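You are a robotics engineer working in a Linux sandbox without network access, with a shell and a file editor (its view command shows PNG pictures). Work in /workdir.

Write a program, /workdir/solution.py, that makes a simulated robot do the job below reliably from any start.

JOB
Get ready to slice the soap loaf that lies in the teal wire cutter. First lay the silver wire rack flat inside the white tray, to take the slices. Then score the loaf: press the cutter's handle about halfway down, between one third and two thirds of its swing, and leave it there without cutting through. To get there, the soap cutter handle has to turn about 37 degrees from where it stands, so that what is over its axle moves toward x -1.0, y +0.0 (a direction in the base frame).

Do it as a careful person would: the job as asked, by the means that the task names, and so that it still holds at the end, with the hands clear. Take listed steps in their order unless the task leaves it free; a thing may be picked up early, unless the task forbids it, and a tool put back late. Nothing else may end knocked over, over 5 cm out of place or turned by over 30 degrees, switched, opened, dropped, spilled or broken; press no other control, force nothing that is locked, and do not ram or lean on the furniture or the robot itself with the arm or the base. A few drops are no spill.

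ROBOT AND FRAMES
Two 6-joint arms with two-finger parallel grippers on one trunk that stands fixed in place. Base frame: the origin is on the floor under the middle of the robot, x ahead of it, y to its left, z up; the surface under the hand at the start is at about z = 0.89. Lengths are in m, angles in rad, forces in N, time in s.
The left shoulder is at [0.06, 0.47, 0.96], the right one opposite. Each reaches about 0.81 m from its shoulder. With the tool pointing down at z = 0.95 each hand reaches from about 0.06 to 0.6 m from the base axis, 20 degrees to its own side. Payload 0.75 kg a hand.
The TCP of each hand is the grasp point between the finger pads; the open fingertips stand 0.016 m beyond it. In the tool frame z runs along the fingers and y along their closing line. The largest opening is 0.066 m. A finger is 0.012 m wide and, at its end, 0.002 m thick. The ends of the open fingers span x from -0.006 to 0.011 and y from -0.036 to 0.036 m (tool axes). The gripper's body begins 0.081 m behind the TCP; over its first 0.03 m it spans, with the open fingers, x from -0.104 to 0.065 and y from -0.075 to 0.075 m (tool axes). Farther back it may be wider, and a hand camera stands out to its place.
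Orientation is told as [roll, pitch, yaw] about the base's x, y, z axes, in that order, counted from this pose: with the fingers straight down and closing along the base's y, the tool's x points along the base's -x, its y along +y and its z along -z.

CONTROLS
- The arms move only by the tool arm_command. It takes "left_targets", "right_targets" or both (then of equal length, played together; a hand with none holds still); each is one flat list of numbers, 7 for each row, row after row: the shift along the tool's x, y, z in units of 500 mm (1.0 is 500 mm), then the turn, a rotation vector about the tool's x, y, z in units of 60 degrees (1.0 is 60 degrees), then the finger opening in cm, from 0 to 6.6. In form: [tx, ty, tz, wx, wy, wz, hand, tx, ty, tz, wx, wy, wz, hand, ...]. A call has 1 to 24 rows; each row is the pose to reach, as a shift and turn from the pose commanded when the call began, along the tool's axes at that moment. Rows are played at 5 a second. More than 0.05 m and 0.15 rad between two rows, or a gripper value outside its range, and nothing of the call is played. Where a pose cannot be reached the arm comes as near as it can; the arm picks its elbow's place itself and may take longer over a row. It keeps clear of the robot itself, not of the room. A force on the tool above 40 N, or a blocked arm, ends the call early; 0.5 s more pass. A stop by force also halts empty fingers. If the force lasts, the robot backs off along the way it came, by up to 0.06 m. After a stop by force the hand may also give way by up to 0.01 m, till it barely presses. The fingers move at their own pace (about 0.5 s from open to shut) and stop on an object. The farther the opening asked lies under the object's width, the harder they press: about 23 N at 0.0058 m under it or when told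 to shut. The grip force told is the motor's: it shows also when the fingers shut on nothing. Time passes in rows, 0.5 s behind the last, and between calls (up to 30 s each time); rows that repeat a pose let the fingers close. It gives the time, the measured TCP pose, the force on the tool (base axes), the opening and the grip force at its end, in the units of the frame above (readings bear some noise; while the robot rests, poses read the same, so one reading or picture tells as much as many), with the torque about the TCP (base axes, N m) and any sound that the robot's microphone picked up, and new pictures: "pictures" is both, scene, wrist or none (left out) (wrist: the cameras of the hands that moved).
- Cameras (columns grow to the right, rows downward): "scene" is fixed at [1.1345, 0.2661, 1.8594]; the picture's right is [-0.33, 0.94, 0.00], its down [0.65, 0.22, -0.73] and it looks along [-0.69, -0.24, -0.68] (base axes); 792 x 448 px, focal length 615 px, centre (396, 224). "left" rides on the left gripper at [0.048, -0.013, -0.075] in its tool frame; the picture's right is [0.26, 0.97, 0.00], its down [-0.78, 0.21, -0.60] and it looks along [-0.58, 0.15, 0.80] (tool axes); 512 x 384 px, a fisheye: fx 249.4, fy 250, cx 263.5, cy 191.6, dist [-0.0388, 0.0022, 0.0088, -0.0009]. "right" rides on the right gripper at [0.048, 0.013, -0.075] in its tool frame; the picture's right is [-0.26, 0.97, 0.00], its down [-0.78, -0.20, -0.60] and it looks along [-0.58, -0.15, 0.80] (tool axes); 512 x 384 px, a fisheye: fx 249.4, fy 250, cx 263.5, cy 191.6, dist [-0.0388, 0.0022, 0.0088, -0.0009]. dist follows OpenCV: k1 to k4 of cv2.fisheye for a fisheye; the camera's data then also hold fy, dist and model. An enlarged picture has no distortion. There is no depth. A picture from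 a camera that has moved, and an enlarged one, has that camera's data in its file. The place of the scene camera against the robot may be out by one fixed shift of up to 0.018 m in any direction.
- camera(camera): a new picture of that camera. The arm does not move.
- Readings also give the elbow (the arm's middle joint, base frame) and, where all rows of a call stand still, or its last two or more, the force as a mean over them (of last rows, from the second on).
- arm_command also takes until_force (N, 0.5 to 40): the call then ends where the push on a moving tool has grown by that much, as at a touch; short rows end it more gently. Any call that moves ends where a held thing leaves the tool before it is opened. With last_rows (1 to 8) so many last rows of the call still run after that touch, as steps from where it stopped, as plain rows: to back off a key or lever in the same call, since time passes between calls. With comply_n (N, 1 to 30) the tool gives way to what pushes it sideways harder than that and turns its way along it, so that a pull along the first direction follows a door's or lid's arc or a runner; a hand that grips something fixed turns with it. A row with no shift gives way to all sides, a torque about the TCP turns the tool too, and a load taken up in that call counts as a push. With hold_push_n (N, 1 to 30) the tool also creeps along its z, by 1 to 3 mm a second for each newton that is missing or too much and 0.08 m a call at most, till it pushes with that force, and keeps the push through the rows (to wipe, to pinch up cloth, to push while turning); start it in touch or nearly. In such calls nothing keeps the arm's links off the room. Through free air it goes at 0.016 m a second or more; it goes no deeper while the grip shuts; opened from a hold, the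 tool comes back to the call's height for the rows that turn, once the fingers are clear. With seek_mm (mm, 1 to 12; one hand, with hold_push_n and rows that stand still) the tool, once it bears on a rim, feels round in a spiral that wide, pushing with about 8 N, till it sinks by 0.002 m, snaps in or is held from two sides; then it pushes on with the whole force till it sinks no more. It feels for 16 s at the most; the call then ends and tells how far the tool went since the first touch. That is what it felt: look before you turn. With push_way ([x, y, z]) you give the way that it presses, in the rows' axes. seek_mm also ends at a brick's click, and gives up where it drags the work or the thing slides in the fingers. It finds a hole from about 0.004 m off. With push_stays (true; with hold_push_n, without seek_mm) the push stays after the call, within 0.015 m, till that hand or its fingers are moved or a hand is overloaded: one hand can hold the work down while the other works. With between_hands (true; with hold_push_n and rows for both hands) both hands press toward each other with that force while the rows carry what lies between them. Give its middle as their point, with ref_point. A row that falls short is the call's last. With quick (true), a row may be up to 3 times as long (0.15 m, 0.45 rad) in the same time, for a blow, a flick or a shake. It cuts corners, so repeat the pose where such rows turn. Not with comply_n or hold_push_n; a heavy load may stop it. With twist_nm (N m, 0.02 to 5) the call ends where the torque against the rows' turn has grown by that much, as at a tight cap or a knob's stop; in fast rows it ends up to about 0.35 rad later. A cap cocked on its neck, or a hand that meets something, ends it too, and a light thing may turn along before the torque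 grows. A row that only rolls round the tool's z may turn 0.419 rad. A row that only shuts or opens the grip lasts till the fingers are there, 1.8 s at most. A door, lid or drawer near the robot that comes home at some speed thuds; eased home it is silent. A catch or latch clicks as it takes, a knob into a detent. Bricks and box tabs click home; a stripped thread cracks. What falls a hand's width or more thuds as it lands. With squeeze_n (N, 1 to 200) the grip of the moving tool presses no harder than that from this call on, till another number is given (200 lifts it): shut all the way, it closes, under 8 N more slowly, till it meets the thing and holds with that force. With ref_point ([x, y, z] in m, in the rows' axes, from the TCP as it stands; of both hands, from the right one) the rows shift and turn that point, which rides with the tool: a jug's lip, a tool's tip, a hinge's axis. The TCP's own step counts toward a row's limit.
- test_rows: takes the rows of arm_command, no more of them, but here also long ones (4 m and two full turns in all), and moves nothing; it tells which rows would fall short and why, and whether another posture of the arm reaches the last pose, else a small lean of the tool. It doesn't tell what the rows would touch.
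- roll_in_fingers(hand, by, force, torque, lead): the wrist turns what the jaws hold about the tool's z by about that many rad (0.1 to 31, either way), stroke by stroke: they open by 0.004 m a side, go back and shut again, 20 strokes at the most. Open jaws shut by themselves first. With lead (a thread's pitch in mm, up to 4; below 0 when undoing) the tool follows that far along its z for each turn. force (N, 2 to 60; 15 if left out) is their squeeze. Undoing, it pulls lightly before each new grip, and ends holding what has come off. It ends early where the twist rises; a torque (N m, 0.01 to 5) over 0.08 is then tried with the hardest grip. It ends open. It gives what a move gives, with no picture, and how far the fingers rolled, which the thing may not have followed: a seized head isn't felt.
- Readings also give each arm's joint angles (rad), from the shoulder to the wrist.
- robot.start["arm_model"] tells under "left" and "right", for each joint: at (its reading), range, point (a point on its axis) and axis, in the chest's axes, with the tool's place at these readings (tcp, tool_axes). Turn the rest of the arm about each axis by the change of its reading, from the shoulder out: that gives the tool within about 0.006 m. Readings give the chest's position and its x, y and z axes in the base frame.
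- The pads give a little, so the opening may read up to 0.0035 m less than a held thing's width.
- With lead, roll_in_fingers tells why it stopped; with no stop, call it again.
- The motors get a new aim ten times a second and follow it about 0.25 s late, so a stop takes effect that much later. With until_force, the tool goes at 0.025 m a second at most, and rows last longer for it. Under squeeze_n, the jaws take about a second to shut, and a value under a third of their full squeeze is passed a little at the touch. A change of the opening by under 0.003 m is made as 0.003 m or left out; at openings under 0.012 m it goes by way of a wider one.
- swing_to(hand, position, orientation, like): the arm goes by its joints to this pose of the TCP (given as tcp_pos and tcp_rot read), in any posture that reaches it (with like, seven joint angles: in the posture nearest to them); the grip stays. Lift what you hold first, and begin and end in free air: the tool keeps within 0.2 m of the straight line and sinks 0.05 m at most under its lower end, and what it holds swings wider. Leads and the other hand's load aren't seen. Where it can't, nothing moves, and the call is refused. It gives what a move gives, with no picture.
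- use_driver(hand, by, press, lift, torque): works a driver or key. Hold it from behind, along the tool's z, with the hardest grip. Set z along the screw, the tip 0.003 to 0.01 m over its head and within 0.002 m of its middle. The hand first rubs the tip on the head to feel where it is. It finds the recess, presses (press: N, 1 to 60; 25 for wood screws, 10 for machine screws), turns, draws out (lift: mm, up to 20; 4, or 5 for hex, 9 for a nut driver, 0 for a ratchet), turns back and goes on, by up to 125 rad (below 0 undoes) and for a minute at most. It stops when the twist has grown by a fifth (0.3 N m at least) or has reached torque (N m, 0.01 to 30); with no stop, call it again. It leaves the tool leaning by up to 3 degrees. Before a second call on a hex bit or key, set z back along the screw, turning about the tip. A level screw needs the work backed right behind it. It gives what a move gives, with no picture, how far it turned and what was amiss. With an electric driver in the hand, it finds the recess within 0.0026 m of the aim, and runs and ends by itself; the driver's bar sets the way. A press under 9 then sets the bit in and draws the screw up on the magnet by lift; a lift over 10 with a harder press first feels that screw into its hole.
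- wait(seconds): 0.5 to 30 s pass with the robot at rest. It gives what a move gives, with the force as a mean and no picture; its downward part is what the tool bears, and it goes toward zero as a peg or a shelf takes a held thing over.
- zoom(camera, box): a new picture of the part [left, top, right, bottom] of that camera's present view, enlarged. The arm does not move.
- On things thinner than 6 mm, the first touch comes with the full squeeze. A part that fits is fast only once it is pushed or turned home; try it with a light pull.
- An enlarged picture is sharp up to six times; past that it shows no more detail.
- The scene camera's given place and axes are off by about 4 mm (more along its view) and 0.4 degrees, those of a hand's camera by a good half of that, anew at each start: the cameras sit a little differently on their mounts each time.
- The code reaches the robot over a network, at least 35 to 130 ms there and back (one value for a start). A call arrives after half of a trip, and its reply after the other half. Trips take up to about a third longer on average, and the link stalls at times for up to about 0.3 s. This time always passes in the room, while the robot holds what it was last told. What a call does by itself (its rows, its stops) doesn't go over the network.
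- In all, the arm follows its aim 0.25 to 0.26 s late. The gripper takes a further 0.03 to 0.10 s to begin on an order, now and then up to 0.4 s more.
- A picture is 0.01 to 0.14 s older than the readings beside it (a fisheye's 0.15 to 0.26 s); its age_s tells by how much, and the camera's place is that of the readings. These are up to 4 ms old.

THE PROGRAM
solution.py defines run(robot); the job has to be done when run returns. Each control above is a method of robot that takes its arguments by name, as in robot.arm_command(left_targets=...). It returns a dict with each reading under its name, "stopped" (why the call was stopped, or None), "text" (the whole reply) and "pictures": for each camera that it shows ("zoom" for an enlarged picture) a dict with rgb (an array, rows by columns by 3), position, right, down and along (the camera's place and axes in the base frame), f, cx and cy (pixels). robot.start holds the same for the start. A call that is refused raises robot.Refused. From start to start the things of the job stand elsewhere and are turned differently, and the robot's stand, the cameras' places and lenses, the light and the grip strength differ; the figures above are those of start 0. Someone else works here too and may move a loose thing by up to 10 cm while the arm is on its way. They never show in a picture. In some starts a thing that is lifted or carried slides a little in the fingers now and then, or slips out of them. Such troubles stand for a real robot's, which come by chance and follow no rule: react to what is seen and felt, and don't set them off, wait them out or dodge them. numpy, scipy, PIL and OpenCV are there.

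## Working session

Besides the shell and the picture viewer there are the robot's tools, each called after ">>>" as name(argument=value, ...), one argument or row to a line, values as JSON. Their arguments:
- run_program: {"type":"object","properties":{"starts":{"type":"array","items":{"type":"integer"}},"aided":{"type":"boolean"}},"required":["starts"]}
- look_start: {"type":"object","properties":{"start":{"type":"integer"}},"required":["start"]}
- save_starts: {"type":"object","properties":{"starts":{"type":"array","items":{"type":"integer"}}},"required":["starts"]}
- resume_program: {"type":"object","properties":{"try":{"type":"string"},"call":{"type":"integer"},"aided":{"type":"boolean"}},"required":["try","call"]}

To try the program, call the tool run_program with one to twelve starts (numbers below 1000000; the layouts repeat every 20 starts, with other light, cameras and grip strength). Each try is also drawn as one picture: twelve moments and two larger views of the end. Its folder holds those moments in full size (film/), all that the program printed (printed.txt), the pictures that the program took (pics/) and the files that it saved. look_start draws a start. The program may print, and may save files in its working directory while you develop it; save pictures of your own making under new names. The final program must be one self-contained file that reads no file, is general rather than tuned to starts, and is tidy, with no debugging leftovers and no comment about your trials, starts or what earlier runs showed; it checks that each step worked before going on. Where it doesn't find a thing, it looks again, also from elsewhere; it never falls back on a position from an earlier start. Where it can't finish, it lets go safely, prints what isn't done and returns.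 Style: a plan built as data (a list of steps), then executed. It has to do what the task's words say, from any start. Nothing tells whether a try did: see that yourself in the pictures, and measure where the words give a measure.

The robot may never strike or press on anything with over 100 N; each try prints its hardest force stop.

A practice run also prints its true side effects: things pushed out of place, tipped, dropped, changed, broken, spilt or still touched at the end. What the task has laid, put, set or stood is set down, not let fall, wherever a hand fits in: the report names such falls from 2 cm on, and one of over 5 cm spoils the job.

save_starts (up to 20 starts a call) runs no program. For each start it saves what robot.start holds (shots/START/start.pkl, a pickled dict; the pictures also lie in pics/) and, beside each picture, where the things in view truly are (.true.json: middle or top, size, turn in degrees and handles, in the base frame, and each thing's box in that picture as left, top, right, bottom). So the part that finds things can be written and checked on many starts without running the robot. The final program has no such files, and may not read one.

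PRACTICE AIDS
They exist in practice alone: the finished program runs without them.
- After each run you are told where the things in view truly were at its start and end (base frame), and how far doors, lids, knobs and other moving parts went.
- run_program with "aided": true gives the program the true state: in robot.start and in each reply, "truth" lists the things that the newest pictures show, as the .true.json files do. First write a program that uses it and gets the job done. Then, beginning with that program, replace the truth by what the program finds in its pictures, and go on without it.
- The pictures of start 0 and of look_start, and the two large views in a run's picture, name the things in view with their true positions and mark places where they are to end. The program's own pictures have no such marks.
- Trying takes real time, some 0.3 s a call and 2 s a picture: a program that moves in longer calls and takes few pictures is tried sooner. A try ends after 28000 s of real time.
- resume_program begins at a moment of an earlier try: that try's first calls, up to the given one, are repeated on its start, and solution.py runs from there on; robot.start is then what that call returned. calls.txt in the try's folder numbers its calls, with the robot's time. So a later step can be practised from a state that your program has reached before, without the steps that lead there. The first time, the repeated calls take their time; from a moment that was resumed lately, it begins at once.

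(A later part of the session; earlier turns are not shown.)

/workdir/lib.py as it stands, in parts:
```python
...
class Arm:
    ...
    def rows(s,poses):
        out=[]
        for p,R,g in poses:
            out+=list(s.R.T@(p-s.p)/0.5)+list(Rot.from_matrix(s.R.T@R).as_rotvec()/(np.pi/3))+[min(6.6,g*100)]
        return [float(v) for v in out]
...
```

>>> run_program(
  starts=[15,16,17,18,19],
)

```text
start 15: the program ran to its end; ended at 201 s after 114 calls; force stops 0; side effects: none; picture: runs/013_start15/film.png
truly, at the start (base frame, m): wire drying rack middle [0.7, -0.302, 0.901], turned -48.0 degrees; white drying tray top [0.39, -0.3, 0.894], turned 90.0 degrees; soap cutter handle middle [0.636, 0.1, 1.049], turned to 74.0 degrees (shut 0.0, open 74.0); alcohol spray bottle trigger middle [0.38, -0.609, 1.07], turned to -0.0 degrees (shut 0.0, open 20.0); soap loaf middle [0.442, 0.504, 0.939], turned -166.0 degrees; alcohol spray bottle middle [0.38, -0.64, 1.002], turned -90.0 degrees; soap loaf middle [0.471, 0.411, 0.939], turned -166.0 degrees; drying tray middle [0.39, -0.3, 0.901], turned 90.0 degrees; scrap tub middle [0.4, 0.74, 0.93], turned 93.0 degrees
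truly, at the end (base frame, m): wire drying rack middle [0.394, -0.302, 0.905], turned -85.0 degrees; white drying tray top [0.39, -0.3, 0.894], turned 90.0 degrees; soap cutter handle middle [0.559, 0.1, 1.048], turned to 38.1 degrees (shut 0.0, open 74.0); alcohol spray bottle trigger middle [0.38, -0.609, 1.07], turned to -0.0 degrees (shut 0.0, open 20.0); alcohol spray bottle middle [0.38, -0.64, 1.002], turned -90.0 degrees; eleventh wire peg middle [0.445, 0.248, 1.075], turned to -0.0 degrees (shut 0.0, open 360.0); soap loaf middle [0.442, 0.504, 0.939], turned -166.0 degrees; soap loaf middle [0.471, 0.411, 0.939], turned -166.0 degrees; tenth wire peg middle [0.445, 0.22, 1.075], turned to -0.0 degrees (shut 0.0, open 360.0); ninth wire peg middle [0.445, 0.191, 1.075], turned to 0.0 degrees (shut 0.0, open 360.0); drying tray middle [0.39, -0.3, 0.901], turned 90.0 degrees; eighth wire peg middle [0.445, 0.163, 1.075], turned to -0.0 degrees (shut 0.0, open 360.0); seventh wire peg middle [0.445, 0.134, 1.075], turned to -0.0 degrees (shut 0.0, open 360.0); scrap tub middle [0.4, 0.74, 0.93], turned 93.0 degrees; sixth wire peg middle [0.445, 0.105, 1.075], turned to 0.0 degrees (shut 0.0, open 360.0); fifth wire peg middle [0.445, 0.077, 1.075], turned to 0.0 degrees (shut 0.0, open 360.0)
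truly, parts that move: soap cutter handle turns from 0 (shut) to 74 (open) degrees: 74 at the start, 37.9 to 74.2 on the way, 38.1 at the end; alcohol spray bottle trigger turns from 0 (shut) to 20 (open) degrees: -0 at the start, -0 to -0 on the way, -0 at the end; kitchen scale tare button slides from 0 (shut) to 2 (open) mm: -0 at the start, -0 to -0 on the way, -0 at the end; first wire peg turns from 0 (shut) to 360 (open) degrees: 0 at the start, 0 to 0 on the way, 0 at the end; second wire peg turns from 0 (shut) to 360 (open) degrees: -0 at the start, -0 to -0 on the way, -0 at the end; third wire peg turns from 0 (shut) to 360 (open) degrees: -0 at the start, -0 to -0 on the way, -0 at the end; fourth wire peg turns from 0 (shut) to 360 (open) degrees: -0 at the start, -0 to -0 on the way, -0 at the end; eighth wire peg turns from 0 (shut) to 360 (open) degrees: -0 at the start, -0 to -0 on the way, -0 at the end
Trouble: the right arm was stopped: stopped in row 4 (right hand): the held thing left the tool; the commanded pose is now the measured one
Done: lay the wire rack flat inside the tray
Done: press the cutter's handle halfway down

start 16: the program ran to its end; ended at 191 s after 101 calls; force stops 2, the hardest at 40 N; side effects: none; picture: runs/013_start16/film.png
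truly, at the start (base frame, m): wire drying rack middle [0.659, -0.358, 0.901], turned -163.0 degrees; white drying tray top [0.355, -0.321, 0.894], turned 88.0 degrees; soap cutter handle middle [0.636, 0.1, 1.049], turned to 74.0 degrees (shut 0.0, open 74.0); alcohol spray bottle trigger middle [0.38, -0.609, 1.07], turned to -0.0 degrees (shut 0.0, open 20.0); soap loaf middle [0.442, 0.504, 0.939], turned -166.0 degrees; alcohol spray bottle middle [0.38, -0.64, 1.002], turned -90.0 degrees; soap loaf middle [0.471, 0.411, 0.939], turned -166.0 degrees; drying tray middle [0.355, -0.321, 0.901], turned 88.0 degrees; scrap tub middle [0.4, 0.74, 0.93], turned 93.0 degrees
truly, at the end (base frame, m): wire drying rack middle [0.354, -0.324, 0.905], turned -89.0 degrees; white drying tray top [0.355, -0.321, 0.894], turned 88.0 degrees; soap cutter handle middle [0.559, 0.1, 1.048], turned to 38.0 degrees (shut 0.0, open 74.0); alcohol spray bottle trigger middle [0.38, -0.609, 1.07], turned to -0.0 degrees (shut 0.0, open 20.0); alcohol spray bottle middle [0.38, -0.64, 1.002], turned -90.0 degrees; soap loaf middle [0.442, 0.504, 0.939], turned -166.0 degrees; tenth wire peg middle [0.445, 0.22, 1.074], turned to -0.0 degrees (shut 0.0, open 360.0); soap loaf middle [0.471, 0.411, 0.939], turned -166.0 degrees; drying tray middle [0.355, -0.321, 0.901], turned 88.0 degrees; ninth wire peg middle [0.445, 0.191, 1.074], turned to 0.0 degrees (shut 0.0, open 360.0); eighth wire peg middle [0.445, 0.163, 1.074], turned to -0.0 degrees (shut 0.0, open 360.0); seventh wire peg middle [0.445, 0.134, 1.074], turned to -0.0 degrees (shut 0.0, open 360.0); scrap tub middle [0.4, 0.74, 0.93], turned 93.0 degrees
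truly, parts that move: soap cutter handle turns from 0 (shut) to 74 (open) degrees: 74 at the start, 37.8 to 74.4 on the way, 38 at the end; alcohol spray bottle trigger turns from 0 (shut) to 20 (open) degrees: -0 at the start, -0 to -0 on the way, -0 at the end; kitchen scale tare button slides from 0 (shut) to 2 (open) mm: -0 at the start, -0 to -0 on the way, -0 at the end; first wire peg turns from 0 (shut) to 360 (open) degrees: 0 at the start, 0 to 0 on the way, 0 at the end; eleventh wire peg turns from 0 (shut) to 360 (open) degrees: -0 at the start, -0 to -0 on the way, -0 at the end; ninth wire peg turns from 0 (shut) to 360 (open) degrees: 0 at the start, 0 to 0 on the way, 0 at the end; eighth wire peg turns from 0 (shut) to 360 (open) degrees: -0 at the start, -0 to -0 on the way, -0 at the end; sixth wire peg turns from 0 (shut) to 360 (open) degrees: 0 at the start, 0 to 0 on the way, 0 at the end
Trouble: the rack has moved
Trouble: the right arm was stopped: stopped in row 6 (right hand): the force on the tool passed its limit at 40 N (the readings are from after the stop); the commanded pose is now the measured one
Done: lay the wire rack flat inside the tray
Done: press the cutter's handle halfway down

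start 17: the program ran to its end; ended at 161 s after 91 calls; force stops 0; side effects: none; picture: runs/013_start17/film.png
truly, at the start (base frame, m): wire drying rack middle [0.676, -0.22, 0.901], turned -103.0 degrees; white drying tray top [0.378, -0.295, 0.894], turned 79.0 degrees; soap cutter handle middle [0.636, 0.15, 1.049], turned to 74.0 degrees (shut 0.0, open 74.0); alcohol spray bottle trigger middle [0.38, -0.559, 1.07], turned to -0.0 degrees (shut 0.0, open 20.0); alcohol spray bottle middle [0.38, -0.59, 1.002], turned -90.0 degrees; soap loaf middle [0.442, 0.554, 0.939], turned -166.0 degrees; soap loaf middle [0.471, 0.461, 0.939], turned -166.0 degrees; drying tray middle [0.378, -0.295, 0.901], turned 79.0 degrees; scrap tub middle [0.4, 0.79, 0.93], turned 93.0 degrees; soap loaf middle [0.519, 0.153, 0.954], turned 90.0 degrees
truly, at the end (base frame, m): wire drying rack middle [0.385, -0.298, 0.905], turned -94.0 degrees; white drying tray top [0.378, -0.295, 0.894], turned 79.0 degrees; soap cutter handle middle [0.561, 0.15, 1.048], turned to 39.0 degrees (shut 0.0, open 74.0); alcohol spray bottle trigger middle [0.38, -0.559, 1.07], turned to -0.0 degrees (shut 0.0, open 20.0); alcohol spray bottle middle [0.38, -0.59, 1.002], turned -90.0 degrees; tenth wire peg middle [0.448, 0.27, 1.077], turned to -0.0 degrees (shut 0.0, open 360.0); ninth wire peg middle [0.448, 0.241, 1.077], turned to 0.0 degrees (shut 0.0, open 360.0); soap loaf middle [0.442, 0.554, 0.939], turned -166.0 degrees; soap loaf middle [0.471, 0.461, 0.939], turned -166.0 degrees; eighth wire peg middle [0.448, 0.213, 1.077], turned to -0.0 degrees (shut 0.0, open 360.0); seventh wire peg middle [0.448, 0.184, 1.077], turned to -0.0 degrees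 (shut 0.0, open 360.0); drying tray middle [0.378, -0.295, 0.901], turned 79.0 degrees; sixth wire peg middle [0.448, 0.156, 1.077], turned to 0.0 degrees (shut 0.0, open 360.0); fourth wire peg middle [0.448, 0.098, 1.077], turned to -0.0 degrees (shut 0.0, open 360.0); scrap tub middle [0.4, 0.79, 0.93], turned 93.0 degrees; third wire peg middle [0.448, 0.07, 1.077], turned to -0.0 degrees (shut 0.0, open 360.0)
truly, parts that move: soap cutter handle turns from 0 (shut) to 74 (open) degrees: 74 at the start, 38.4 to 74.7 on the way, 39 at the end; alcohol spray bottle trigger turns from 0 (shut) to 20 (open) degrees: -0 at the start, -0 to -0 on the way, -0 at the end; kitchen scale tare button slides from 0 (shut) to 2 (open) mm: -0 at the start, -0 to -0 on the way, -0 at the end; second wire peg turns from 0 (shut) to 360 (open) degrees: -0 at the start, -0 to -0 on the way, -0 at the end; tenth wire peg turns from 0 (shut) to 360 (open) degrees: -0 at the start, -0 to -0 on the way, -0 at the end; ninth wire peg turns from 0 (shut) to 360 (open) degrees: 0 at the start, 0 to 0 on the way, 0 at the end; eleventh wire peg turns from 0 (shut) to 360 (open) degrees: -0 at the start, -0 to -0 on the way, -0 at the end; eighth wire peg turns from 0 (shut) to 360 (open) degrees: -0 at the start, -0 to -0 on the way, -0 at the end
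Done: lay the wire rack flat inside the tray
Done: press the cutter's handle halfway down

start 18: the program ran to its end; ended at 105 s after 64 calls; force stops 0; side effects: none; picture: runs/013_start18/film.png
truly, at the start (base frame, m): wire drying rack middle [0.672, -0.217, 0.901], turned -151.0 degrees; white drying tray top [0.371, -0.223, 0.894], turned -98.0 degrees; soap cutter handle middle [0.636, 0.2, 1.049], turned to 74.0 degrees (shut 0.0, open 74.0); alcohol spray bottle trigger middle [0.38, -0.509, 1.07], turned to -0.0 degrees (shut 0.0, open 20.0); alcohol spray bottle middle [0.38, -0.54, 1.002], turned -90.0 degrees; soap loaf middle [0.471, 0.511, 0.939], turned -166.0 degrees; eleventh wire peg middle [0.559, 0.348, 1.138], turned to -0.0 degrees (shut 0.0, open 360.0); soap loaf middle [0.442, 0.604, 0.939], turned -166.0 degrees; tenth wire peg middle [0.559, 0.32, 1.138], turned to -0.0 degrees (shut 0.0, open 360.0); eighth wire peg middle [0.559, 0.263, 1.138], turned to -0.0 degrees (shut 0.0, open 360.0); seventh wire peg middle [0.559, 0.234, 1.138], turned to -0.0 degrees (shut 0.0, open 360.0); drying tray middle [0.371, -0.223, 0.901], turned -98.0 degrees; soap loaf middle [0.519, 0.203, 0.954], turned 90.0 degrees; fourth wire peg middle [0.559, 0.148, 1.138], turned to -0.0 degrees (shut 0.0, open 360.0); wire soap cutter middle [0.474, 0.2, 0.922], turned 90.0 degrees; third wire peg middle [0.559, 0.12, 1.138], turned to -0.0 degrees (shut 0.0, open 360.0)
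truly, at the end (base frame, m): wire drying rack middle [0.379, -0.226, 0.905], turned -100.0 degrees; white drying tray top [0.371, -0.223, 0.894], turned -98.0 degrees; soap cutter handle middle [0.56, 0.2, 1.048], turned to 38.4 degrees (shut 0.0, open 74.0); alcohol spray bottle trigger middle [0.38, -0.509, 1.07], turned to -0.0 degrees (shut 0.0, open 20.0); eleventh wire peg middle [0.446, 0.348, 1.076], turned to -0.0 degrees (shut 0.0, open 360.0); tenth wire peg middle [0.446, 0.32, 1.076], turned to -0.0 degrees (shut 0.0, open 360.0); alcohol spray bottle middle [0.38, -0.54, 1.002], turned -90.0 degrees; ninth wire peg middle [0.446, 0.291, 1.076], turned to 0.0 degrees (shut 0.0, open 360.0); eighth wire peg middle [0.446, 0.263, 1.076], turned to -0.0 degrees (shut 0.0, open 360.0); seventh wire peg middle [0.446, 0.234, 1.076], turned to -0.0 degrees (shut 0.0, open 360.0); soap loaf middle [0.471, 0.511, 0.939], turned -166.0 degrees; sixth wire peg middle [0.446, 0.205, 1.076], turned to 0.0 degrees (shut 0.0, open 360.0); soap loaf middle [0.442, 0.604, 0.939], turned -166.0 degrees; fifth wire peg middle [0.446, 0.177, 1.076], turned to 0.0 degrees (shut 0.0, open 360.0); fourth wire peg middle [0.446, 0.148, 1.076], turned to -0.0 degrees (shut 0.0, open 360.0); drying tray middle [0.371, -0.223, 0.901], turned -98.0 degrees
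truly, parts that move: soap cutter handle turns from 0 (shut) to 74 (open) degrees: 74 at the start, 38.2 to 74.7 on the way, 38.4 at the end; alcohol spray bottle trigger turns from 0 (shut) to 20 (open) degrees: -0 at the start, -0 to -0 on the way, -0 at the end; eleventh wire peg turns from 0 (shut) to 360 (open) degrees: -0 at the start, -0 to -0 on the way, -0 at the end; tenth wire peg turns from 0 (shut) to 360 (open) degrees: -0 at the start, -0 to -0 on the way, -0 at the end; eighth wire peg turns from 0 (shut) to 360 (open) degrees: -0 at the start, -0 to -0 on the way, -0 at the end; seventh wire peg turns from 0 (shut) to 360 (open) degrees: -0 at the start, -0 to -0 on the way, -0 at the end; fourth wire peg turns from 0 (shut) to 360 (open) degrees: -0 at the start, -0 to -0 on the way, -0 at the end; third wire peg turns from 0 (shut) to 360 (open) degrees: -0 at the start, -0 to -0 on the way, -0 at the end
Done: lay the wire rack flat inside the tray
Done: press the cutter's handle halfway down

start 19: the program ran to its end; ended at 184 s after 100 calls; force stops 1, the hardest at 40 N; side effects: none; picture: runs/013_start19/film.png
truly, at the start (base frame, m): wire drying rack middle [0.668, -0.293, 0.901], turned -76.0 degrees; white drying tray top [0.39, -0.3, 0.894], turned 90.0 degrees; soap cutter handle middle [0.636, 0.1, 1.049], turned to 74.0 degrees (shut 0.0, open 74.0); alcohol spray bottle trigger middle [0.38, -0.609, 1.07], turned to -0.0 degrees (shut 0.0, open 20.0); soap loaf middle [0.442, 0.504, 0.939], turned -166.0 degrees; alcohol spray bottle middle [0.38, -0.64, 1.002], turned -90.0 degrees; soap loaf middle [0.471, 0.411, 0.939], turned -166.0 degrees; drying tray middle [0.39, -0.3, 0.901], turned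 90.0 degrees; scrap tub middle [0.4, 0.74, 0.93], turned 93.0 degrees
truly, at the end (base frame, m): wire drying rack middle [0.389, -0.302, 0.905], turned -92.0 degrees; white drying tray top [0.39, -0.3, 0.894], turned 90.0 degrees; soap cutter handle middle [0.562, 0.1, 1.048], turned to 39.2 degrees (shut 0.0, open 74.0); alcohol spray bottle trigger middle [0.38, -0.609, 1.07], turned to -0.0 degrees (shut 0.0, open 20.0); alcohol spray bottle middle [0.38, -0.64, 1.002], turned -90.0 degrees; eleventh wire peg middle [0.448, 0.248, 1.078], turned to -0.0 degrees (shut 0.0, open 360.0); soap loaf middle [0.442, 0.504, 0.939], turned -166.0 degrees; soap loaf middle [0.471, 0.411, 0.939], turned -166.0 degrees; tenth wire peg middle [0.448, 0.22, 1.078], turned to -0.0 degrees (shut 0.0, open 360.0); ninth wire peg middle [0.448, 0.191, 1.078], turned to 0.0 degrees (shut 0.0, open 360.0); drying tray middle [0.39, -0.3, 0.901], turned 90.0 degrees; eighth wire peg middle [0.448, 0.163, 1.078], turned to -0.0 degrees (shut 0.0, open 360.0); seventh wire peg middle [0.448, 0.134, 1.078], turned to -0.0 degrees (shut 0.0, open 360.0); scrap tub middle [0.4, 0.74, 0.93], turned 93.0 degrees; sixth wire peg middle [0.448, 0.105, 1.078], turned to 0.0 degrees (shut 0.0, open 360.0); fifth wire peg middle [0.448, 0.077, 1.078], turned to 0.0 degrees (shut 0.0, open 360.0)
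truly, parts that move: soap cutter handle turns from 0 (shut) to 74 (open) degrees: 74 at the start, 39.2 to 75.1 on the way, 39.2 at the end; alcohol spray bottle trigger turns from 0 (shut) to 20 (open) degrees: -0 at the start, -0 to -0 on the way, -0 at the end; first wire peg turns from 0 (shut) to 360 (open) degrees: 0 at the start, 0 to 0 on the way, 0 at the end; second wire peg turns from 0 (shut) to 360 (open) degrees: -0 at the start, -0 to -0 on the way, -0 at the end; third wire peg turns from 0 (shut) to 360 (open) degrees: -0 at the start, -0 to -0 on the way, -0 at the end; fourth wire peg turns from 0 (shut) to 360 (open) degrees: -0 at the start, -0 to -0 on the way, -0 at the end; fifth wire peg turns from 0 (shut) to 360 (open) degrees: 0 at the start, 0 to 0 on the way, 0 at the end; kitchen scale tare button slides from 0 (shut) to 2 (open) mm: -0 at the start, -0 to -0 on the way, -0 at the end
Trouble: the rack has moved
Done: lay the wire rack flat inside the tray
Done: press the cutter's handle halfway down
```

```bash
cd /workdir && ls runs | tail -20 && python summ.py 013
```

```text
010_start1
010_start11
010_start5
011_start2
011_start3
011_start4
011_start6
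011_start7
011_start8
012_start10
012_start11
012_start12
012_start13
012_start14
012_start9
013_start15
013_start16
013_start17
013_start18
013_start19
013_start15 rim0.315 
   [False,-1,0,9,12,1] n=3 w=0.0023 bite=5.8 off[11,-4,4] z: h2 h-5 rim0.151 
   [True,-1,0,0,0,-1] n=4 w=0.0016 bite=9.6 off[14,-10,1] z: !!the right arm was stopped: stopped in row 4 (right hand): the held  rim0.154 
   [True,-1,0,0,0,-1] n=3 w=0.0016 bite=8.4 off[13,-10,1] z: 41 37 37 37 43 h39 h8 h3 h0 rim-0.032 
   H 0.56 0.58 0.55 74.5/0.0173 38.0/0.0124 end  38.6 (0.48, 0.77)
013_start16 rim0.324 
   [True,-1,0,-12,3,-1] !!the rack has moved rim0.378 
   [True,-1,0,-24,3,-1] n=3 w=0.0016 bite=10.6 off[-1,-8,6] z: 40 F40 F40 !!the right arm was stopped: stopped in row 6 (right hand): the force h13 h0 rim0.367 
   [True,-1,0,-24,0,-1] n=3 w=0.0016 bite=10.5 off[-2,-8,7] z: 37 41 40 39 40 40 h32 h3 h-2 rim-0.035 
   H 0.57 0.63 0.49 74.6/0.0172 38.1/0.0129 end  38.7 (0.74, 0.9)
013_start17 rim0.216 
   [False,-1,0,-15,15,1] n=4 w=0.0023 bite=5.0 off[-11,-10,-1] z: h2 h0 rim0.164 
   [True,-1,0,0,3,-1] n=3 w=0.0014 bite=6.6 off[-15,-8,1] z: 41 38 36 35 h32 h4 h-1 rim-0.033 
   H 0.59 0.58 0.41 73.9/0.0171 37.5/0.0119 end  39.3 (0.47, 0.7)
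013_start18 rim0.311 
   [True,-1,0,-30,0,-1] n=4 w=0.0015 bite=7.7 off[-10,-2,-2] z: 32 37 37 38 37 h33 h4 h2 h2 h1 rim-0.034 
   H 0.55 0.66 0.45 74.3/0.0171 38.1/0.0127 end  37.9 (0.59, 0.8)
013_start19 rim0.249 
   [False,-1,0,0,6,-1] n=3 w=0.0024 bite=6.2 off[3,0,-3] z: h2 h0 rim0.151 
   [True,-1,0,0,3,-1] !!the rack has moved rim0.189 
   [True,-1,0,0,9,-1] n=3 w=0.0018 bite=9.0 off[4,2,-2] z: 32 36 35 36 35 h32 h4 h1 h-2 rim-0.038 
   H 0.53 0.66 0.46 75.1/0.0176 F40 38.5/0.0136 end  38.0 (0.49, 0.84)
```

```bash
cd /workdir && grep -n -B6 -A10 "force on the tool" runs/013_start16/log.txt | cut -c1-220
```

```text
47-offset [-0.0008 -0.0076  0.0061] [0.7139 -0.3934 0.9105 rpy [  -0.     0.  -161.8]] (72.8, 118, 12.3, 22)
48-== move_rack
49-  r t=66.1 aim [ 0.715 -0.4    0.96 ] off [-2.  1. -7.] [-0.  1.  0.] d=0.593 F=[-38.  -1.  -9.] w=0.0016 
50-  r t=67.3 aim [ 0.715 -0.4    0.966] off [ 0.  1. -5.] [-0.  1.  0.] d=0.595 F=[-22.  -1.  -3.] w=0.0016 
51-   hold [0.7101 -0.3998 0.9567 rpy [  -1.3    4.  -160.2]] (20.1, 21, 0.0, 0)
52-   slid [ 0.7  0.1 -0.5] [-1.4 -0.7  0.1] 0.0016
53:  r t=69.3 aim [ 0.696 -0.381  0.964] off [ 10. -12. -30.] [-0.  3. -4.] d=0.581 F=[-36.  -3.  -7.] w=0.0016 stopped in row 3 (right hand): the force on the tool passed its limit at 40 N (the readings are from after t
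54:  r t=71.0 aim [ 0.696 -0.381  0.964] off [ 11. -12. -27.] [-0.  3. -3.] d=0.581 F=[-38.  -3.  -7.] w=0.0016 stopped in row 6 (right hand): the force on the tool passed its limit at 40 N (the readings are from after t
55:TROUBLE the right arm was stopped: stopped in row 6 (right hand): the force on the tool passed its limit at 40 N (the readings are from after the stop); the commanded pose is now the measured one
56-height 0.013
57-  r t=72.2 aim [ 0.707 -0.393  0.924] off [ 2. -0.  1.] [-0. -0. -0.] d=0.587 F=[20.  1. 10.] w=0.0016 
58-height 0.0005
59-  r t=73.3 aim [ 0.709 -0.393  0.924] off [0. 0. 0.] [-0.  0.  0.] d=0.589 F=[-38.  -2.  -7.] w=0.0016 
60-  r t=75.0 aim [ 0.709 -0.393  0.924] off [1. 0. 0.] [-0. -0. -0.] d=0.589 F=[9. 0. 5.] w=0.0105 
61-  r t=77.0 aim [ 0.69  -0.402  0.98 ] off [  1.  -1. -23.] [-0.  2. -0.] d=0.587 F=[15.  2. -3.] w=0.0105 
62-  r t=82.4 aim [ 0.309 -0.445  1.188] off [ 5.  3. -4.] [-0. -1.  0.] d=0.497 F=[13.  3. 11.] w=0.0105 
63-  r t=83.5 aim [ 0.3   -0.469  1.194] off [ 4.  2. -3.] [-0. -1. -0.] d=0.496 F=[14.  1. 11.] w=0.0105 
64-cutter [0.5980 0.1009 0.9312 rpy [ 0.1 -0.   0.4]] 74.6 (0.81, 0.96)
65-tray [0.3560 -0.3184 0.9110 rpy [ 0.  0. 89.]] [0.3585 -0.3174 0.9110 rpy [ 0. -0. 89.]] ([8.9, 7.5, 2.3, 14.2], 1.0)
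```

```bash
cd /workdir && cut -c1-200 runs/011_start6/log.txt | head -75; cat summ.py
```

```text
cutter [0.6151 0.2499 0.9299 rpy [0.1 0.  0.2]] 74.0 (0.64, 0.89)
tray [0.4025 -0.1772 0.9110 rpy [ 0.   0.  92.6]] [0.4059 -0.1785 0.9110 rpy [-0.  -0.  92.6]] ([0.6, 9.8, 14.0, 13.5], 1.0)
rack in scene [0.6771 -0.2235 0.9102 rpy [  2.4  -1.  -22.5]] (111.1, 118, 19.6, 22) beyond rim 0.29
== reach_over_rack
plan (True, -1, 0, 27, 12, 1, 0.045, 0.132) [0.4059 -0.1785 0.9145 rpy [ 0.   0.  92.6]]
  r t=11.0 aim [ 0.593 -0.219  1.036] off [-2.  1.  0.] [-1.  0. -0.] d=0.553 F=[-20. -12.  -9.] w=0.0659 
  r t=12.6 aim [ 0.647 -0.231  1.023] off [-2.  2. -1.] [-1.  0. -0.] d=0.586 F=[-28. -14. -11.] w=0.0659 
rack [0.6578 -0.2276 0.9133 rpy [ -1.3  -2.3 -21.4]] (71.0, 75, 10.5, 11)
plan (True, -1, 0, 21, 12, 1, 0.054, 0.137) [0.4059 -0.1785 0.9145 rpy [ 0.   0.  92.6]]
  r t=16.0 aim [ 0.636 -0.232  0.999] off [-1.  1. -2.] [-0.  0. -0.] d=0.586 F=[-28. -13. -10.] w=0.0659 
rack [0.6576 -0.2272 0.9129 rpy [ -1.7  -1.9 -21.3]] (78.5, 83, 10.5, 11)
plan (True, -1, 0, 24, 12, 1, 0.049, 0.134) [0.4059 -0.1785 0.9145 rpy [ 0.   0.  92.6]]
== enter_rack
  r t=19.8 aim [ 0.643 -0.228  0.949] off [ 0. -0.  1.] [-0.  0.  0.] d=0.571 F=[-7. -4.  2.] w=0.0126 
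rack [0.6581 -0.2251 0.9137 rpy [ -1.3  -1.8 -21.1]] (35.0, 38, 3.0, 3)
   miss [-1.1  1.9 32.8] lean [-24.  11. -64.]
  r t=23.3 aim [ 0.651 -0.227  0.936] off [-1.  1. -3.] [-0.  1.  0.] d=0.575 F=[-27. -13.  -4.] w=0.0126 
rack [0.6569 -0.2244 0.9139 rpy [ -1.8  -1.9 -21. ]] (33.8, 37, 3.0, 3)
   miss [-2.3  0.1 14.8] lean [-23.  11. -64.]
  r t=26.9 aim [ 0.66  -0.228  0.924] off [-2.  1. -2.] [-0.  1.  0.] d=0.579 F=[-27. -12.  -3.] w=0.0126 
rack [0.6573 -0.2244 0.9134 rpy [ -1.4  -1.7 -21. ]] (31.5, 35, 3.0, 3)
   miss [-0.3  0.8  0.9] lean [-23.  11. -64.]
== pinch_rack
  r t=30.5 aim [ 0.66  -0.228  0.924] off [ 0.  1. -1.] [-0.  0.  0.] d=0.579 F=[-18.  -8.   1.] w=0.0017 
   hold [0.6543 -0.2235 0.9140 rpy [ -0.4  -2.  -21.4]] (17.6, 18, 0.0, 0)
   slid [ 0.2 -0.5  0.5] [-0.8 -0.4  0.7] 0.0017
pinched 0.0017 32.9 [0.0080 -0.0002 0.0073 rpy [ 169.7  -23.8 -179.8]] [ 8.  -0.2  7.3]
== match_frames
tray now [0.4046 -0.1784 0.9109 rpy [-0.  -0.  92.3]] ([1.3, 9.9, 10.2, 9.6], 0.75)
== move_rack
  r t=33.1 aim [ 0.645 -0.235  0.957] off [ 1. -1. -8.] [-0.  1. -0.] d=0.602 F=[-11.  -7.  -3.] w=0.0015 
  r t=34.3 aim [ 0.643 -0.235  0.964] off [  0.  -1. -13.] [-1.  1. -0.] d=0.602 F=[-17. -10.  -7.] w=0.0015 
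   hold [0.6369 -0.2337 0.9426 rpy [ -4.1   0.4 -22.1]] (19.6, 20, 0.0, 0)
   slid [-0.1 -0.  -0.1] [ 2.8 -0.5 -1. ] 0.0015
  r t=36.5 aim [ 0.624 -0.218  0.968] off [ 2. -1. -4.] [-1.  1.  0.] d=0.602 F=[-19. -12.  -6.] w=0.0015 
  r t=37.9 aim [ 0.604 -0.2    0.959] off [  1.  -1. -26.] [-2.  2.  0.] d=0.600 F=[30. 20.  2.] w=0.0015 
  r t=39.3 aim [ 0.578 -0.187  0.981] off [  2.   0. -28.] [-2.  2.  1.] d=0.602 F=[11.  6. -5.] w=0.0015 
   hold [0.5749 -0.1807 0.9449 rpy [ -2.    0.3 -46. ]] (19.8, 20, 0.0, 0)
   slid [0.2 0.1 0.4] [-1.2  0.1 -0.2] 0.0015
  r t=41.5 aim [ 0.555 -0.186  0.984] off [  2.  -1. -24.] [-2.  2.  0.] d=0.599 F=[31. 24.  4.] w=0.0015 
  r t=43.0 aim [ 0.531 -0.184  0.98 ] off [  4.  -0. -23.] [-2.  2.  0.] d=0.593 F=[29. 22.  3.] w=0.0015 
  r t=44.4 aim [ 0.508 -0.183  0.979] off [  4.  -0. -21.] [-2.  1.  0.] d=0.589 F=[27. 22.  3.] w=0.0015 
   hold [0.5100 -0.1756 0.9489 rpy [ -1.7  -0.7 -72.9]] (19.5, 20, 0.0, 0)
   slid [-0.1  0.  -0. ] [-0.   0.6  0.2] 0.0015
  r t=46.4 aim [ 0.483 -0.183  0.977] off [  2.  -1. -20.] [-2.  2.  0.] d=0.577 F=[25. 22.  4.] w=0.0015 
  r t=47.6 aim [ 0.457 -0.183  0.976] off [  2.  -2. -18.] [-2.  2. -0.] d=0.565 F=[24. 21.  2.] w=0.0015 
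  r t=48.9 aim [ 0.432 -0.183  0.974] off [  2.  -1. -17.] [-2.  1.  0.] d=0.553 F=[20. 20.  1.] w=0.0015 
   hold [0.4339 -0.1765 0.9478 rpy [ -0.9  -2.  -87.5]] (18.9, 19, 0.0, 0)
   slid [-0.5  0.1 -0.2] [-0.5 -0.1  0.4] 0.0015
  r t=50.8 aim [ 0.406 -0.183  0.973] off [  3.  -1. -17.] [-2.  1. -0.] d=0.537 F=[18. 19.  2.] w=0.0015 
   hold [0.4095 -0.1754 0.9475 rpy [ -1.1  -2.1 -87.5]] (19.9, 20, 0.0, 0)
   slid [ 1.   0.  -0.3] [ 0.1  0.1 -0.1] 0.0015
tray now [0.4046 -0.1745 0.9109 rpy [-0.  -0.  92.6]] ([9.7, 2.3, 14.6, 10.0], 0.89)
height 0.0315
  r t=54.5 aim [ 0.406 -0.183  0.924] off [2. 0. 1.] [-1. -0. -0.] d=0.521 F=[10. 12. 12.] w=0.0015 
height 0.0016
  r t=55.6 aim [ 0.406 -0.183  0.919] off [2. 0. 6.] [-0. -1.  0.] d=0.520 F=[10. 13. 17.] w=0.0015 
height 0.0015
  r t=56.6 aim [ 0.406 -0.183  0.914] off [ 2.  0. 11.] [-0. -1.  0.] d=0.518 F=[ 7. 11. 20.] w=0.0015 
height 0.0015
  r t=57.6 aim [ 0.406 -0.183  0.909] off [ 2.  1. 16.] [ 0. -1.  0.] d=0.517 F=[ 5.  7. 23.] w=0.0015 
height 0.0008
  r t=58.6 aim [ 0.408 -0.182  0.925] off [-1. -1.  0.] [-0. -0. -0.] d=0.523 F=[-14. -14.  -0.] w=0.0015 
  r t=60.3 aim [ 0.408 -0.182  0.925] off [-1. -1. -0.] [-0. -0. -0.] d=0.523 F=[-4. -5.  2.] w=0.0105 
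  r t=62.1 aim [ 0.405 -0.163  0.981] off [-1. -3. -2.] [-0. -0. -0.] d=0.553 F=[-16. -18.  -6.] w=0.0105 
  r t=67.5 aim [ 0.339 -0.364  1.181] off [ 4.  2. -4.] [-0.  1.  0.] d=0.517 F=[14.  6. 11.] w=0.0105 
  r t=69.2 aim [ 0.301 -0.47   1.193] off [ 4. -0. -1.] [ 0.  0. -0.] d=0.496 F=[13.  1. 11.] w=0.0105 
cutter [0.6146 0.2506 0.9291 rpy [0.1 0.  0.1]] 73.9 (0.65, 0.9)
tray [0.4025 -0.1774 0.9110 rpy [ 0.   0.  92.6]] [0.4059 -0.1786 0.9110 rpy [-0.  -0.  92.5]] ([0.4, 9.9, 14.1, 13.5], 1.0)
rack in scene [0.4288 -0.1813 0.9147 rpy [  1.1   0.8 -90.1]] (107.6, 118, 12.7, 22) beyond rim -0.032
cutter [0.6155 0.2496 0.9296 rpy [0.1 0.  0.2]] 73.8 (0.68, 0.91)
== reach_handle
  l t=79.1 aim [0.537 0.355 1.248] off [-2. -2. -2.] [0. 1. 0.] d=0.528 F=[-14.   0. -10.] w=0.0659 
bar [0.5913 0.2994 1.1975] (0.55, 0.86) miss [-18.5   3.   45.3]
  l t=82.1 aim [0.564 0.319 1.228] off [-3.  2. -1.] [0. 1. 0.] d=0.535 F=[-14.   5. -10.] w=0.0659 
import sys,glob,re
for d in sorted(glob.glob(f'runs/{sys.argv[1]}_start*'),key=lambda d:int(d.split('start')[1])):
    L=open(d+'/log.txt').read().split('\n'); out=[]; n=0; zs=[]; ang=[]
    for l in L:
        if l.startswith('   miss'): n+=1
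        if l.startswith('plan'): plan=l.split(')')[0][6:]
        if l.startswith('== enter'): out.append('\n   ['+','.join(plan.replace(' ','').split(',')[:6])+']'); n=0
        if l.startswith('pinched'): out.append(f'n={n} w={l.split()[1]} bite={16-float(l.split("[")[-1].strip(" ]").split()[-1]):.1f}')
        if l.startswith('offset'): out.append('off'+str([round(1000*float(v)) for v in l.split('[')[1].split(']')[0].split()]).replace(' ','')+('?' if 'None' in l else '')); oz=float(l.split('[')[1].split(']')[0].split()[2]); out.append('z:')
        if l.startswith('   hold') and 'z:' in out[-12:] and out[-1][0] not in '\nn': out.append('N' if 'None' in l else str(round(1000*(float(l.split()[3])-0.9105-oz))))
        if l.startswith('height'): out.append('h%d'%round(1000*float(l.split()[1])))
        if l.startswith('TROUBLE'): out.append('!!'+l[8:75])
        if 'passed its limit' in l and not l.startswith('TROUBLE'): out.append('F40')
        if 'out of reach' in l and not l.startswith('TROUBLE'): out.append('OOR')
        if l.startswith('rack in scene'): out.append('rim'+l.split()[-1])
        if l.startswith('== reach_handle'): out.append('\n   H')
        if l.startswith('bar'): out.append(re.findall(r'\((0\.\d+)',l)[0] if 'None' not in l else 'None')
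        if l.startswith('angle'): out.append(l[6:].replace(' ','/'))
    print(d[5:],' '.join(out),'end',[l for l in L if l.startswith('cutter')][-1].split(']]')[1])
```

```bash
cd /workdir && cat > sagdata.py <<'E'
import glob,re
import numpy as np
for d in sorted(glob.glob('runs/01[123]_start*')):
    L=open(d+'/log.txt').read().split('\n'); on=False; rows=[]; prev=None; lifts=None
    for l in L:
        if l.startswith('plan'): lifts='True' in l
        m=re.match(r'\s+r t=\S+ aim \[(.*?)\] off \[(.*?)\] \[.*?\] d=(\S+) F=\[(.*?)\]',l)
        if l.startswith('== move_rack'): on=lifts; rows=[prev]
        if on and (l.startswith('height') or l.startswith('TROUBLE')):
            on=False
            print(d[5:], ' '.join(f"d{r[2]*1000:.0f}/s{-r[1][2]:.0f}/h{(r[0][2]-rows[0][0][2])*1000+r[1][2]-rows[0][1][2]:.0f}" for r in rows[:9]))
        if m:
            prev=([float(v) for v in m[1].split()],[float(v) for v in m[2].split()],float(m[3]))
            if on: rows.append(prev)
E
python sagdata.py
```

```text
011_start2 d586/s8/h0 d602/s6/h37 d578/s18/h22 d559/s20/h32 d537/s17/h37 d515/s16/h36 d494/s13/h37 d473/s12/h36 d452/s10/h36
011_start3 d587/s2/h0 d602/s18/h19 d602/s29/h23 d602/s25/h39 d585/s24/h35 d569/s22/h36 d554/s21/h35 d530/s18/h37 d506/s15/h37
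011_start4 d580/s-2/h0 d602/s19/h16 d602/s25/h30
011_start4 d580/s-5/h0 d602/s1/h34 d578/s19/h17 d560/s17/h37 d535/s15/h38 d512/s13/h37 d489/s11/h38 d466/s10/h36 d449/s9/h42
011_start6 d579/s1/h0 d602/s8/h26 d602/s13/h28 d602/s4/h41 d600/s26/h10 d602/s28/h30 d599/s24/h37 d593/s23/h34 d589/s21/h35
011_start7 d580/s-3/h0 d602/s11/h24 d602/s25/h21 d602/s27/h33 d592/s29/h33 d583/s22/h42 d571/s21/h37 d563/s21/h36 d543/s19/h38
011_start8 d582/s1/h0 d602/s4/h32
011_start8 d575/s-13/h0 d598/s-8/h43 d577/s14/h21 d577/s25/h10 d565/s23/h37 d546/s22/h36 d528/s20/h37 d510/s17/h38 d492/s16/h36
012_start10 d579/s-0/h0 d602/s6/h29 d602/s8/h33 d584/s24/h20 d571/s22/h37 d553/s19/h38 d531/s17/h37 d509/s16/h37 d489/s15/h36
012_start11 d586/s4/h0 d602/s18/h21 d602/s32/h21 d602/s23/h45 d570/s25/h34 d546/s27/h34 d524/s25/h38 d506/s22/h39 d490/s21/h37
012_start12 d579/s-2/h0 d602/s1/h35 d583/s25/h12 d571/s23/h38 d552/s21/h38 d536/s19/h37 d521/s17/h38 d506/s15/h37 d487/s14/h37
012_start13 d585/s0/h0 d602/s7/h28 d602/s30/h12 d602/s34/h30 d588/s27/h41 d573/s25/h36 d560/s24/h36 d548/s21/h37 d536/s20/h36
012_start14 d583/s1/h0 d602/s-5/h41 d580/s28/h6 d570/s22/h40 d547/s19/h37 d525/s19/h35 d508/s17/h37 d490/s14/h38 d472/s13/h36
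012_start9 d581/s-1/h0 d602/s13/h22 d602/s16/h32 d586/s10/h41 d567/s26/h19 d556/s22/h40 d537/s20/h37 d518/s19/h37 d501/s17/h38
013_start15 d576/s5/h0 d587/s1/h39
013_start15 d573/s-7/h0 d586/s-6/h42 d562/s15/h20 d545/s14/h37 d521/s11/h38 d499/s11/h36 d478/s10/h37 d456/s7/h38 d435/s7/h36
013_start16 d580/s1/h0 d593/s7/h29 d595/s5/h37 d581/s30/h10 d581/s27/h13
013_start16 d572/s-4/h0 d581/s3/h32 d569/s27/h10 d565/s24/h37 d553/s24/h35 d544/s23/h35 d529/s20/h37 d516/s19/h35 d504/s17/h36
013_start17 d582/s11/h0 d602/s4/h42 d577/s24/h15 d563/s22/h38 d542/s19/h39 d519/s17/h37 d498/s15/h37 d477/s14/h37 d458/s12/h37
013_start18 d583/s3/h0 d594/s5/h33 d574/s28/h13 d563/s25/h38 d545/s24/h37 d532/s22/h37 d520/s21/h36 d509/s18/h37 d486/s17/h36
013_start19 d581/s-3/h0 d602/s2/h34 d586/s27/h11 d580/s22/h41 d564/s21/h37 d549/s20/h36 d534/s18/h37 d519/s17/h37 d497/s14/h39
```

```bash
cd /workdir && for s in 012_start9 013_start19; do grep -A22 "== reach_handle" runs/$s/log.txt | cut -c1-200; done; for d in runs/01[123]_start*; do echo $d $(grep -A1 "== grip_handle" -B1 $d/log.txt | head -1 | grep -o "d=[0-9.]*"); done
```

```text
== reach_handle
  l t=74.2 aim [0.527 0.211 1.253] off [-2.  0. -4.] [1. 1. 0.] d=0.553 F=[-15.   8. -14.] w=0.066 
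bar [0.5983 0.1592 1.1959] (0.57, 0.88) miss [-7.4  7.5 55.2]
  l t=77.1 aim [0.567 0.181 1.228] off [-1.  1. -3.] [1. 0. 0.] d=0.570 F=[-19.  12. -15.] w=0.066 
bar [0.5958 0.1562 1.195 ] (0.61, 0.91) miss [-4.7 -3.  -0.2]
  l t=80.2 aim [0.598 0.156 1.198] off [ 1.  1. -4.] [1. 0. 0.] d=0.581 F=[ 4. -1.  6.] w=0.0499 
== grip_handle
bar [0.5974 0.1572 1.1909] (0.42, 0.9) miss [ 2.9 -3.4  1.6]
  l t=82.3 aim [0.598 0.156 1.193] off [ 2. -1. -6.] [1. 0. 0.] d=0.578 F=[13. -8. 12.] w=0.0499 
  l t=83.9 aim [0.598 0.156 1.193] off [ 3. -1. -7.] [0. 1. 1.] d=0.578 F=[ 3. -2.  2.] w=0.0155 
== press_handle
angle 74.3 0.0155
  l t=88.5 aim [0.438 0.155 1.127] off [19. -1.  8.] [-0. -1.  1.] d=0.436 F=[-12.  10.  -7.] w=0.0109 stopped in row 21 (left hand): the force on the tool passed its limit at 40 N (the readings are f
angle 38.8 0.0109
  l t=89.5 aim [0.457 0.154 1.139] off [ 0. -0. -4.] [0. 1. 0.] d=0.453 F=[-15.  11. -10.] w=0.0105 
  l t=91.1 aim [0.457 0.154 1.139] off [ 2.  0. -1.] [0. 0. 0.] d=0.453 F=[-6.  6. -7.] w=0.0555 
  l t=93.7 aim [0.393 0.191 1.202] off [ 6. -2. -2.] [ 0. -0.  0.] d=0.450 F=[ 9. -6.  2.] w=0.0555 
  l t=97.5 aim [0.301 0.47  1.193] off [-1.  0.  3.] [-1. -1. -0.] d=0.496 F=[-10.  -1. -15.] w=0.0555 
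cutter [0.6053 0.1025 0.9374 rpy [ 0.1  0.  -0. ]] 38.6 (0.76, 0.95)
== reach_handle
  l t=159.7 aim [0.525 0.208 1.247] off [-3. -1. -4.] [1. 1. 0.] d=0.548 F=[-16.   8. -13.] w=0.066 
bar [0.6026 0.1642 1.1862] (0.53, 0.88) miss [-0.7 10.9 56.9]
  l t=162.7 aim [0.571 0.183 1.221] off [-2. -2. -3.] [1. 0. 0.] d=0.567 F=[-19.  10. -15.] w=0.066 
bar [0.5981 0.1629 1.1886] (0.66, 0.92) miss [-2.1 -1.8 -5. ]
  l t=165.7 aim [0.6   0.162 1.194] off [-1.  1. -3.] [1. 1. 0.] d=0.578 F=[-21.  12. -12.] w=0.0499 
== grip_handle
bar [0.6024 0.1669 1.184 ] (0.46, 0.92) miss [ 4.  -2.1  3.7]
  l t=167.8 aim [0.603 0.162 1.19 ] off [-1. -1.  0.] [1. 0. 0.] d=0.577 F=[-8.  3. -1.] w=0.0499 
  l t=169.5 aim [0.603 0.162 1.19 ] off [ 2. -1. -2.] [-0.  1.  1.] d=0.577 F=[-3. -1. -0.] w=0.0176 
== press_handle
angle 75.1 0.0176
  l t=174.3 aim [0.439 0.161 1.129] off [15. -0. 11.] [-1. -1.  1.] d=0.435 F=[-9.  7. -5.] w=0.0136 stopped in row 21 (left hand): the force on the tool passed its limit at 40 N (the readings are fro
angle 38.5 0.0136
  l t=175.3 aim [0.454 0.161 1.144] off [ 0. -0. -4.] [0. 1. 0.] d=0.448 F=[-6.  4. -3.] w=0.0136 
  l t=177.1 aim [0.454 0.161 1.144] off [ 1. -0. -3.] [ 1.  0. -0.] d=0.448 F=[-6.  6. -9.] w=0.0559 
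  l t=179.7 aim [0.39  0.2   1.206] off [ 5. -3. -3.] [ 1. -0. -0.] d=0.444 F=[ 9. -6.  5.] w=0.0559 
  l t=183.5 aim [0.3   0.47  1.193] off [1. 3. 2.] [-1. -1. -1.] d=0.496 F=[ -8.  -2. -10.] w=0.0559 
cutter [0.6013 0.0996 0.9311 rpy [-0.1  0.   0.3]] 38.0 (0.49, 0.84)
runs/011_start2 d=0.575
runs/011_start3 d=0.548
runs/011_start4 d=0.579
runs/011_start6 d=0.539
runs/011_start7 d=0.576
runs/011_start8 d=0.566
runs/012_start10 d=0.560
runs/012_start11 d=0.537
runs/012_start12 d=0.576
runs/012_start13 d=0.574
runs/012_start14 d=0.579
runs/012_start9 d=0.581
runs/013_start15 d=0.573
runs/013_start16 d=0.578
runs/013_start17 d=0.563
runs/013_start18 d=0.538
runs/013_start19 d=0.578
```

```bash
cd /workdir && cut -c1-110 runs/013_start19/calls.txt | tail -24; cut -c1-110 runs/012_start10/calls.txt | sed -n 1,45p
```

```text
77 138.5 s arm_command
78 139.5 s arm_command
79 140.5 s arm_command
80 142.5 s arm_command
81 144.2 s arm_command
82 149.6 s arm_command
83 150.4 s arm_command
84 150.5 s camera
85 152.2 s zoom
86 154.3 s camera
87 159.7 s arm_command
88 159.8 s camera
89 162.7 s arm_command
90 162.8 s camera
91 165.7 s arm_command
92 165.7 s camera
93 167.8 s arm_command
94 169.5 s arm_command
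95 174.3 s arm_command
96 175.3 s arm_command
97 177.1 s arm_command
98 179.7 s arm_command
99 183.5 s arm_command
100 183.5 s camera
1 0.3 s camera
2 2.1 s zoom
3 10.2 s arm_command
4 12.1 s arm_command
5 12.2 s camera
6 15.4 s arm_command
7 15.5 s camera
8 19.0 s arm_command
9 19.1 s camera
10 22.1 s arm_command
11 22.2 s camera
12 25.4 s arm_command
13 25.5 s camera
14 28.7 s arm_command
15 28.8 s camera
16 29.6 s zoom
17 30.1 s zoom
18 32.7 s arm_command
19 33.7 s arm_command
20 33.8 s camera
21 35.6 s arm_command
22 37.0 s arm_command
23 38.3 s arm_command
24 38.4 s camera
25 40.2 s arm_command
26 41.4 s arm_command
27 42.6 s arm_command
28 42.7 s camera
29 44.5 s arm_command
30 45.7 s arm_command
31 46.9 s arm_command
32 47.0 s camera
33 48.6 s arm_command
34 48.7 s camera
35 49.4 s zoom
36 51.8 s arm_command
37 52.8 s arm_command
38 53.8 s arm_command
39 54.8 s arm_command
40 56.9 s arm_command
41 58.9 s arm_command
42 64.3 s arm_command
43 65.5 s arm_command
44 65.6 s camera
45 67.5 s zoom
```

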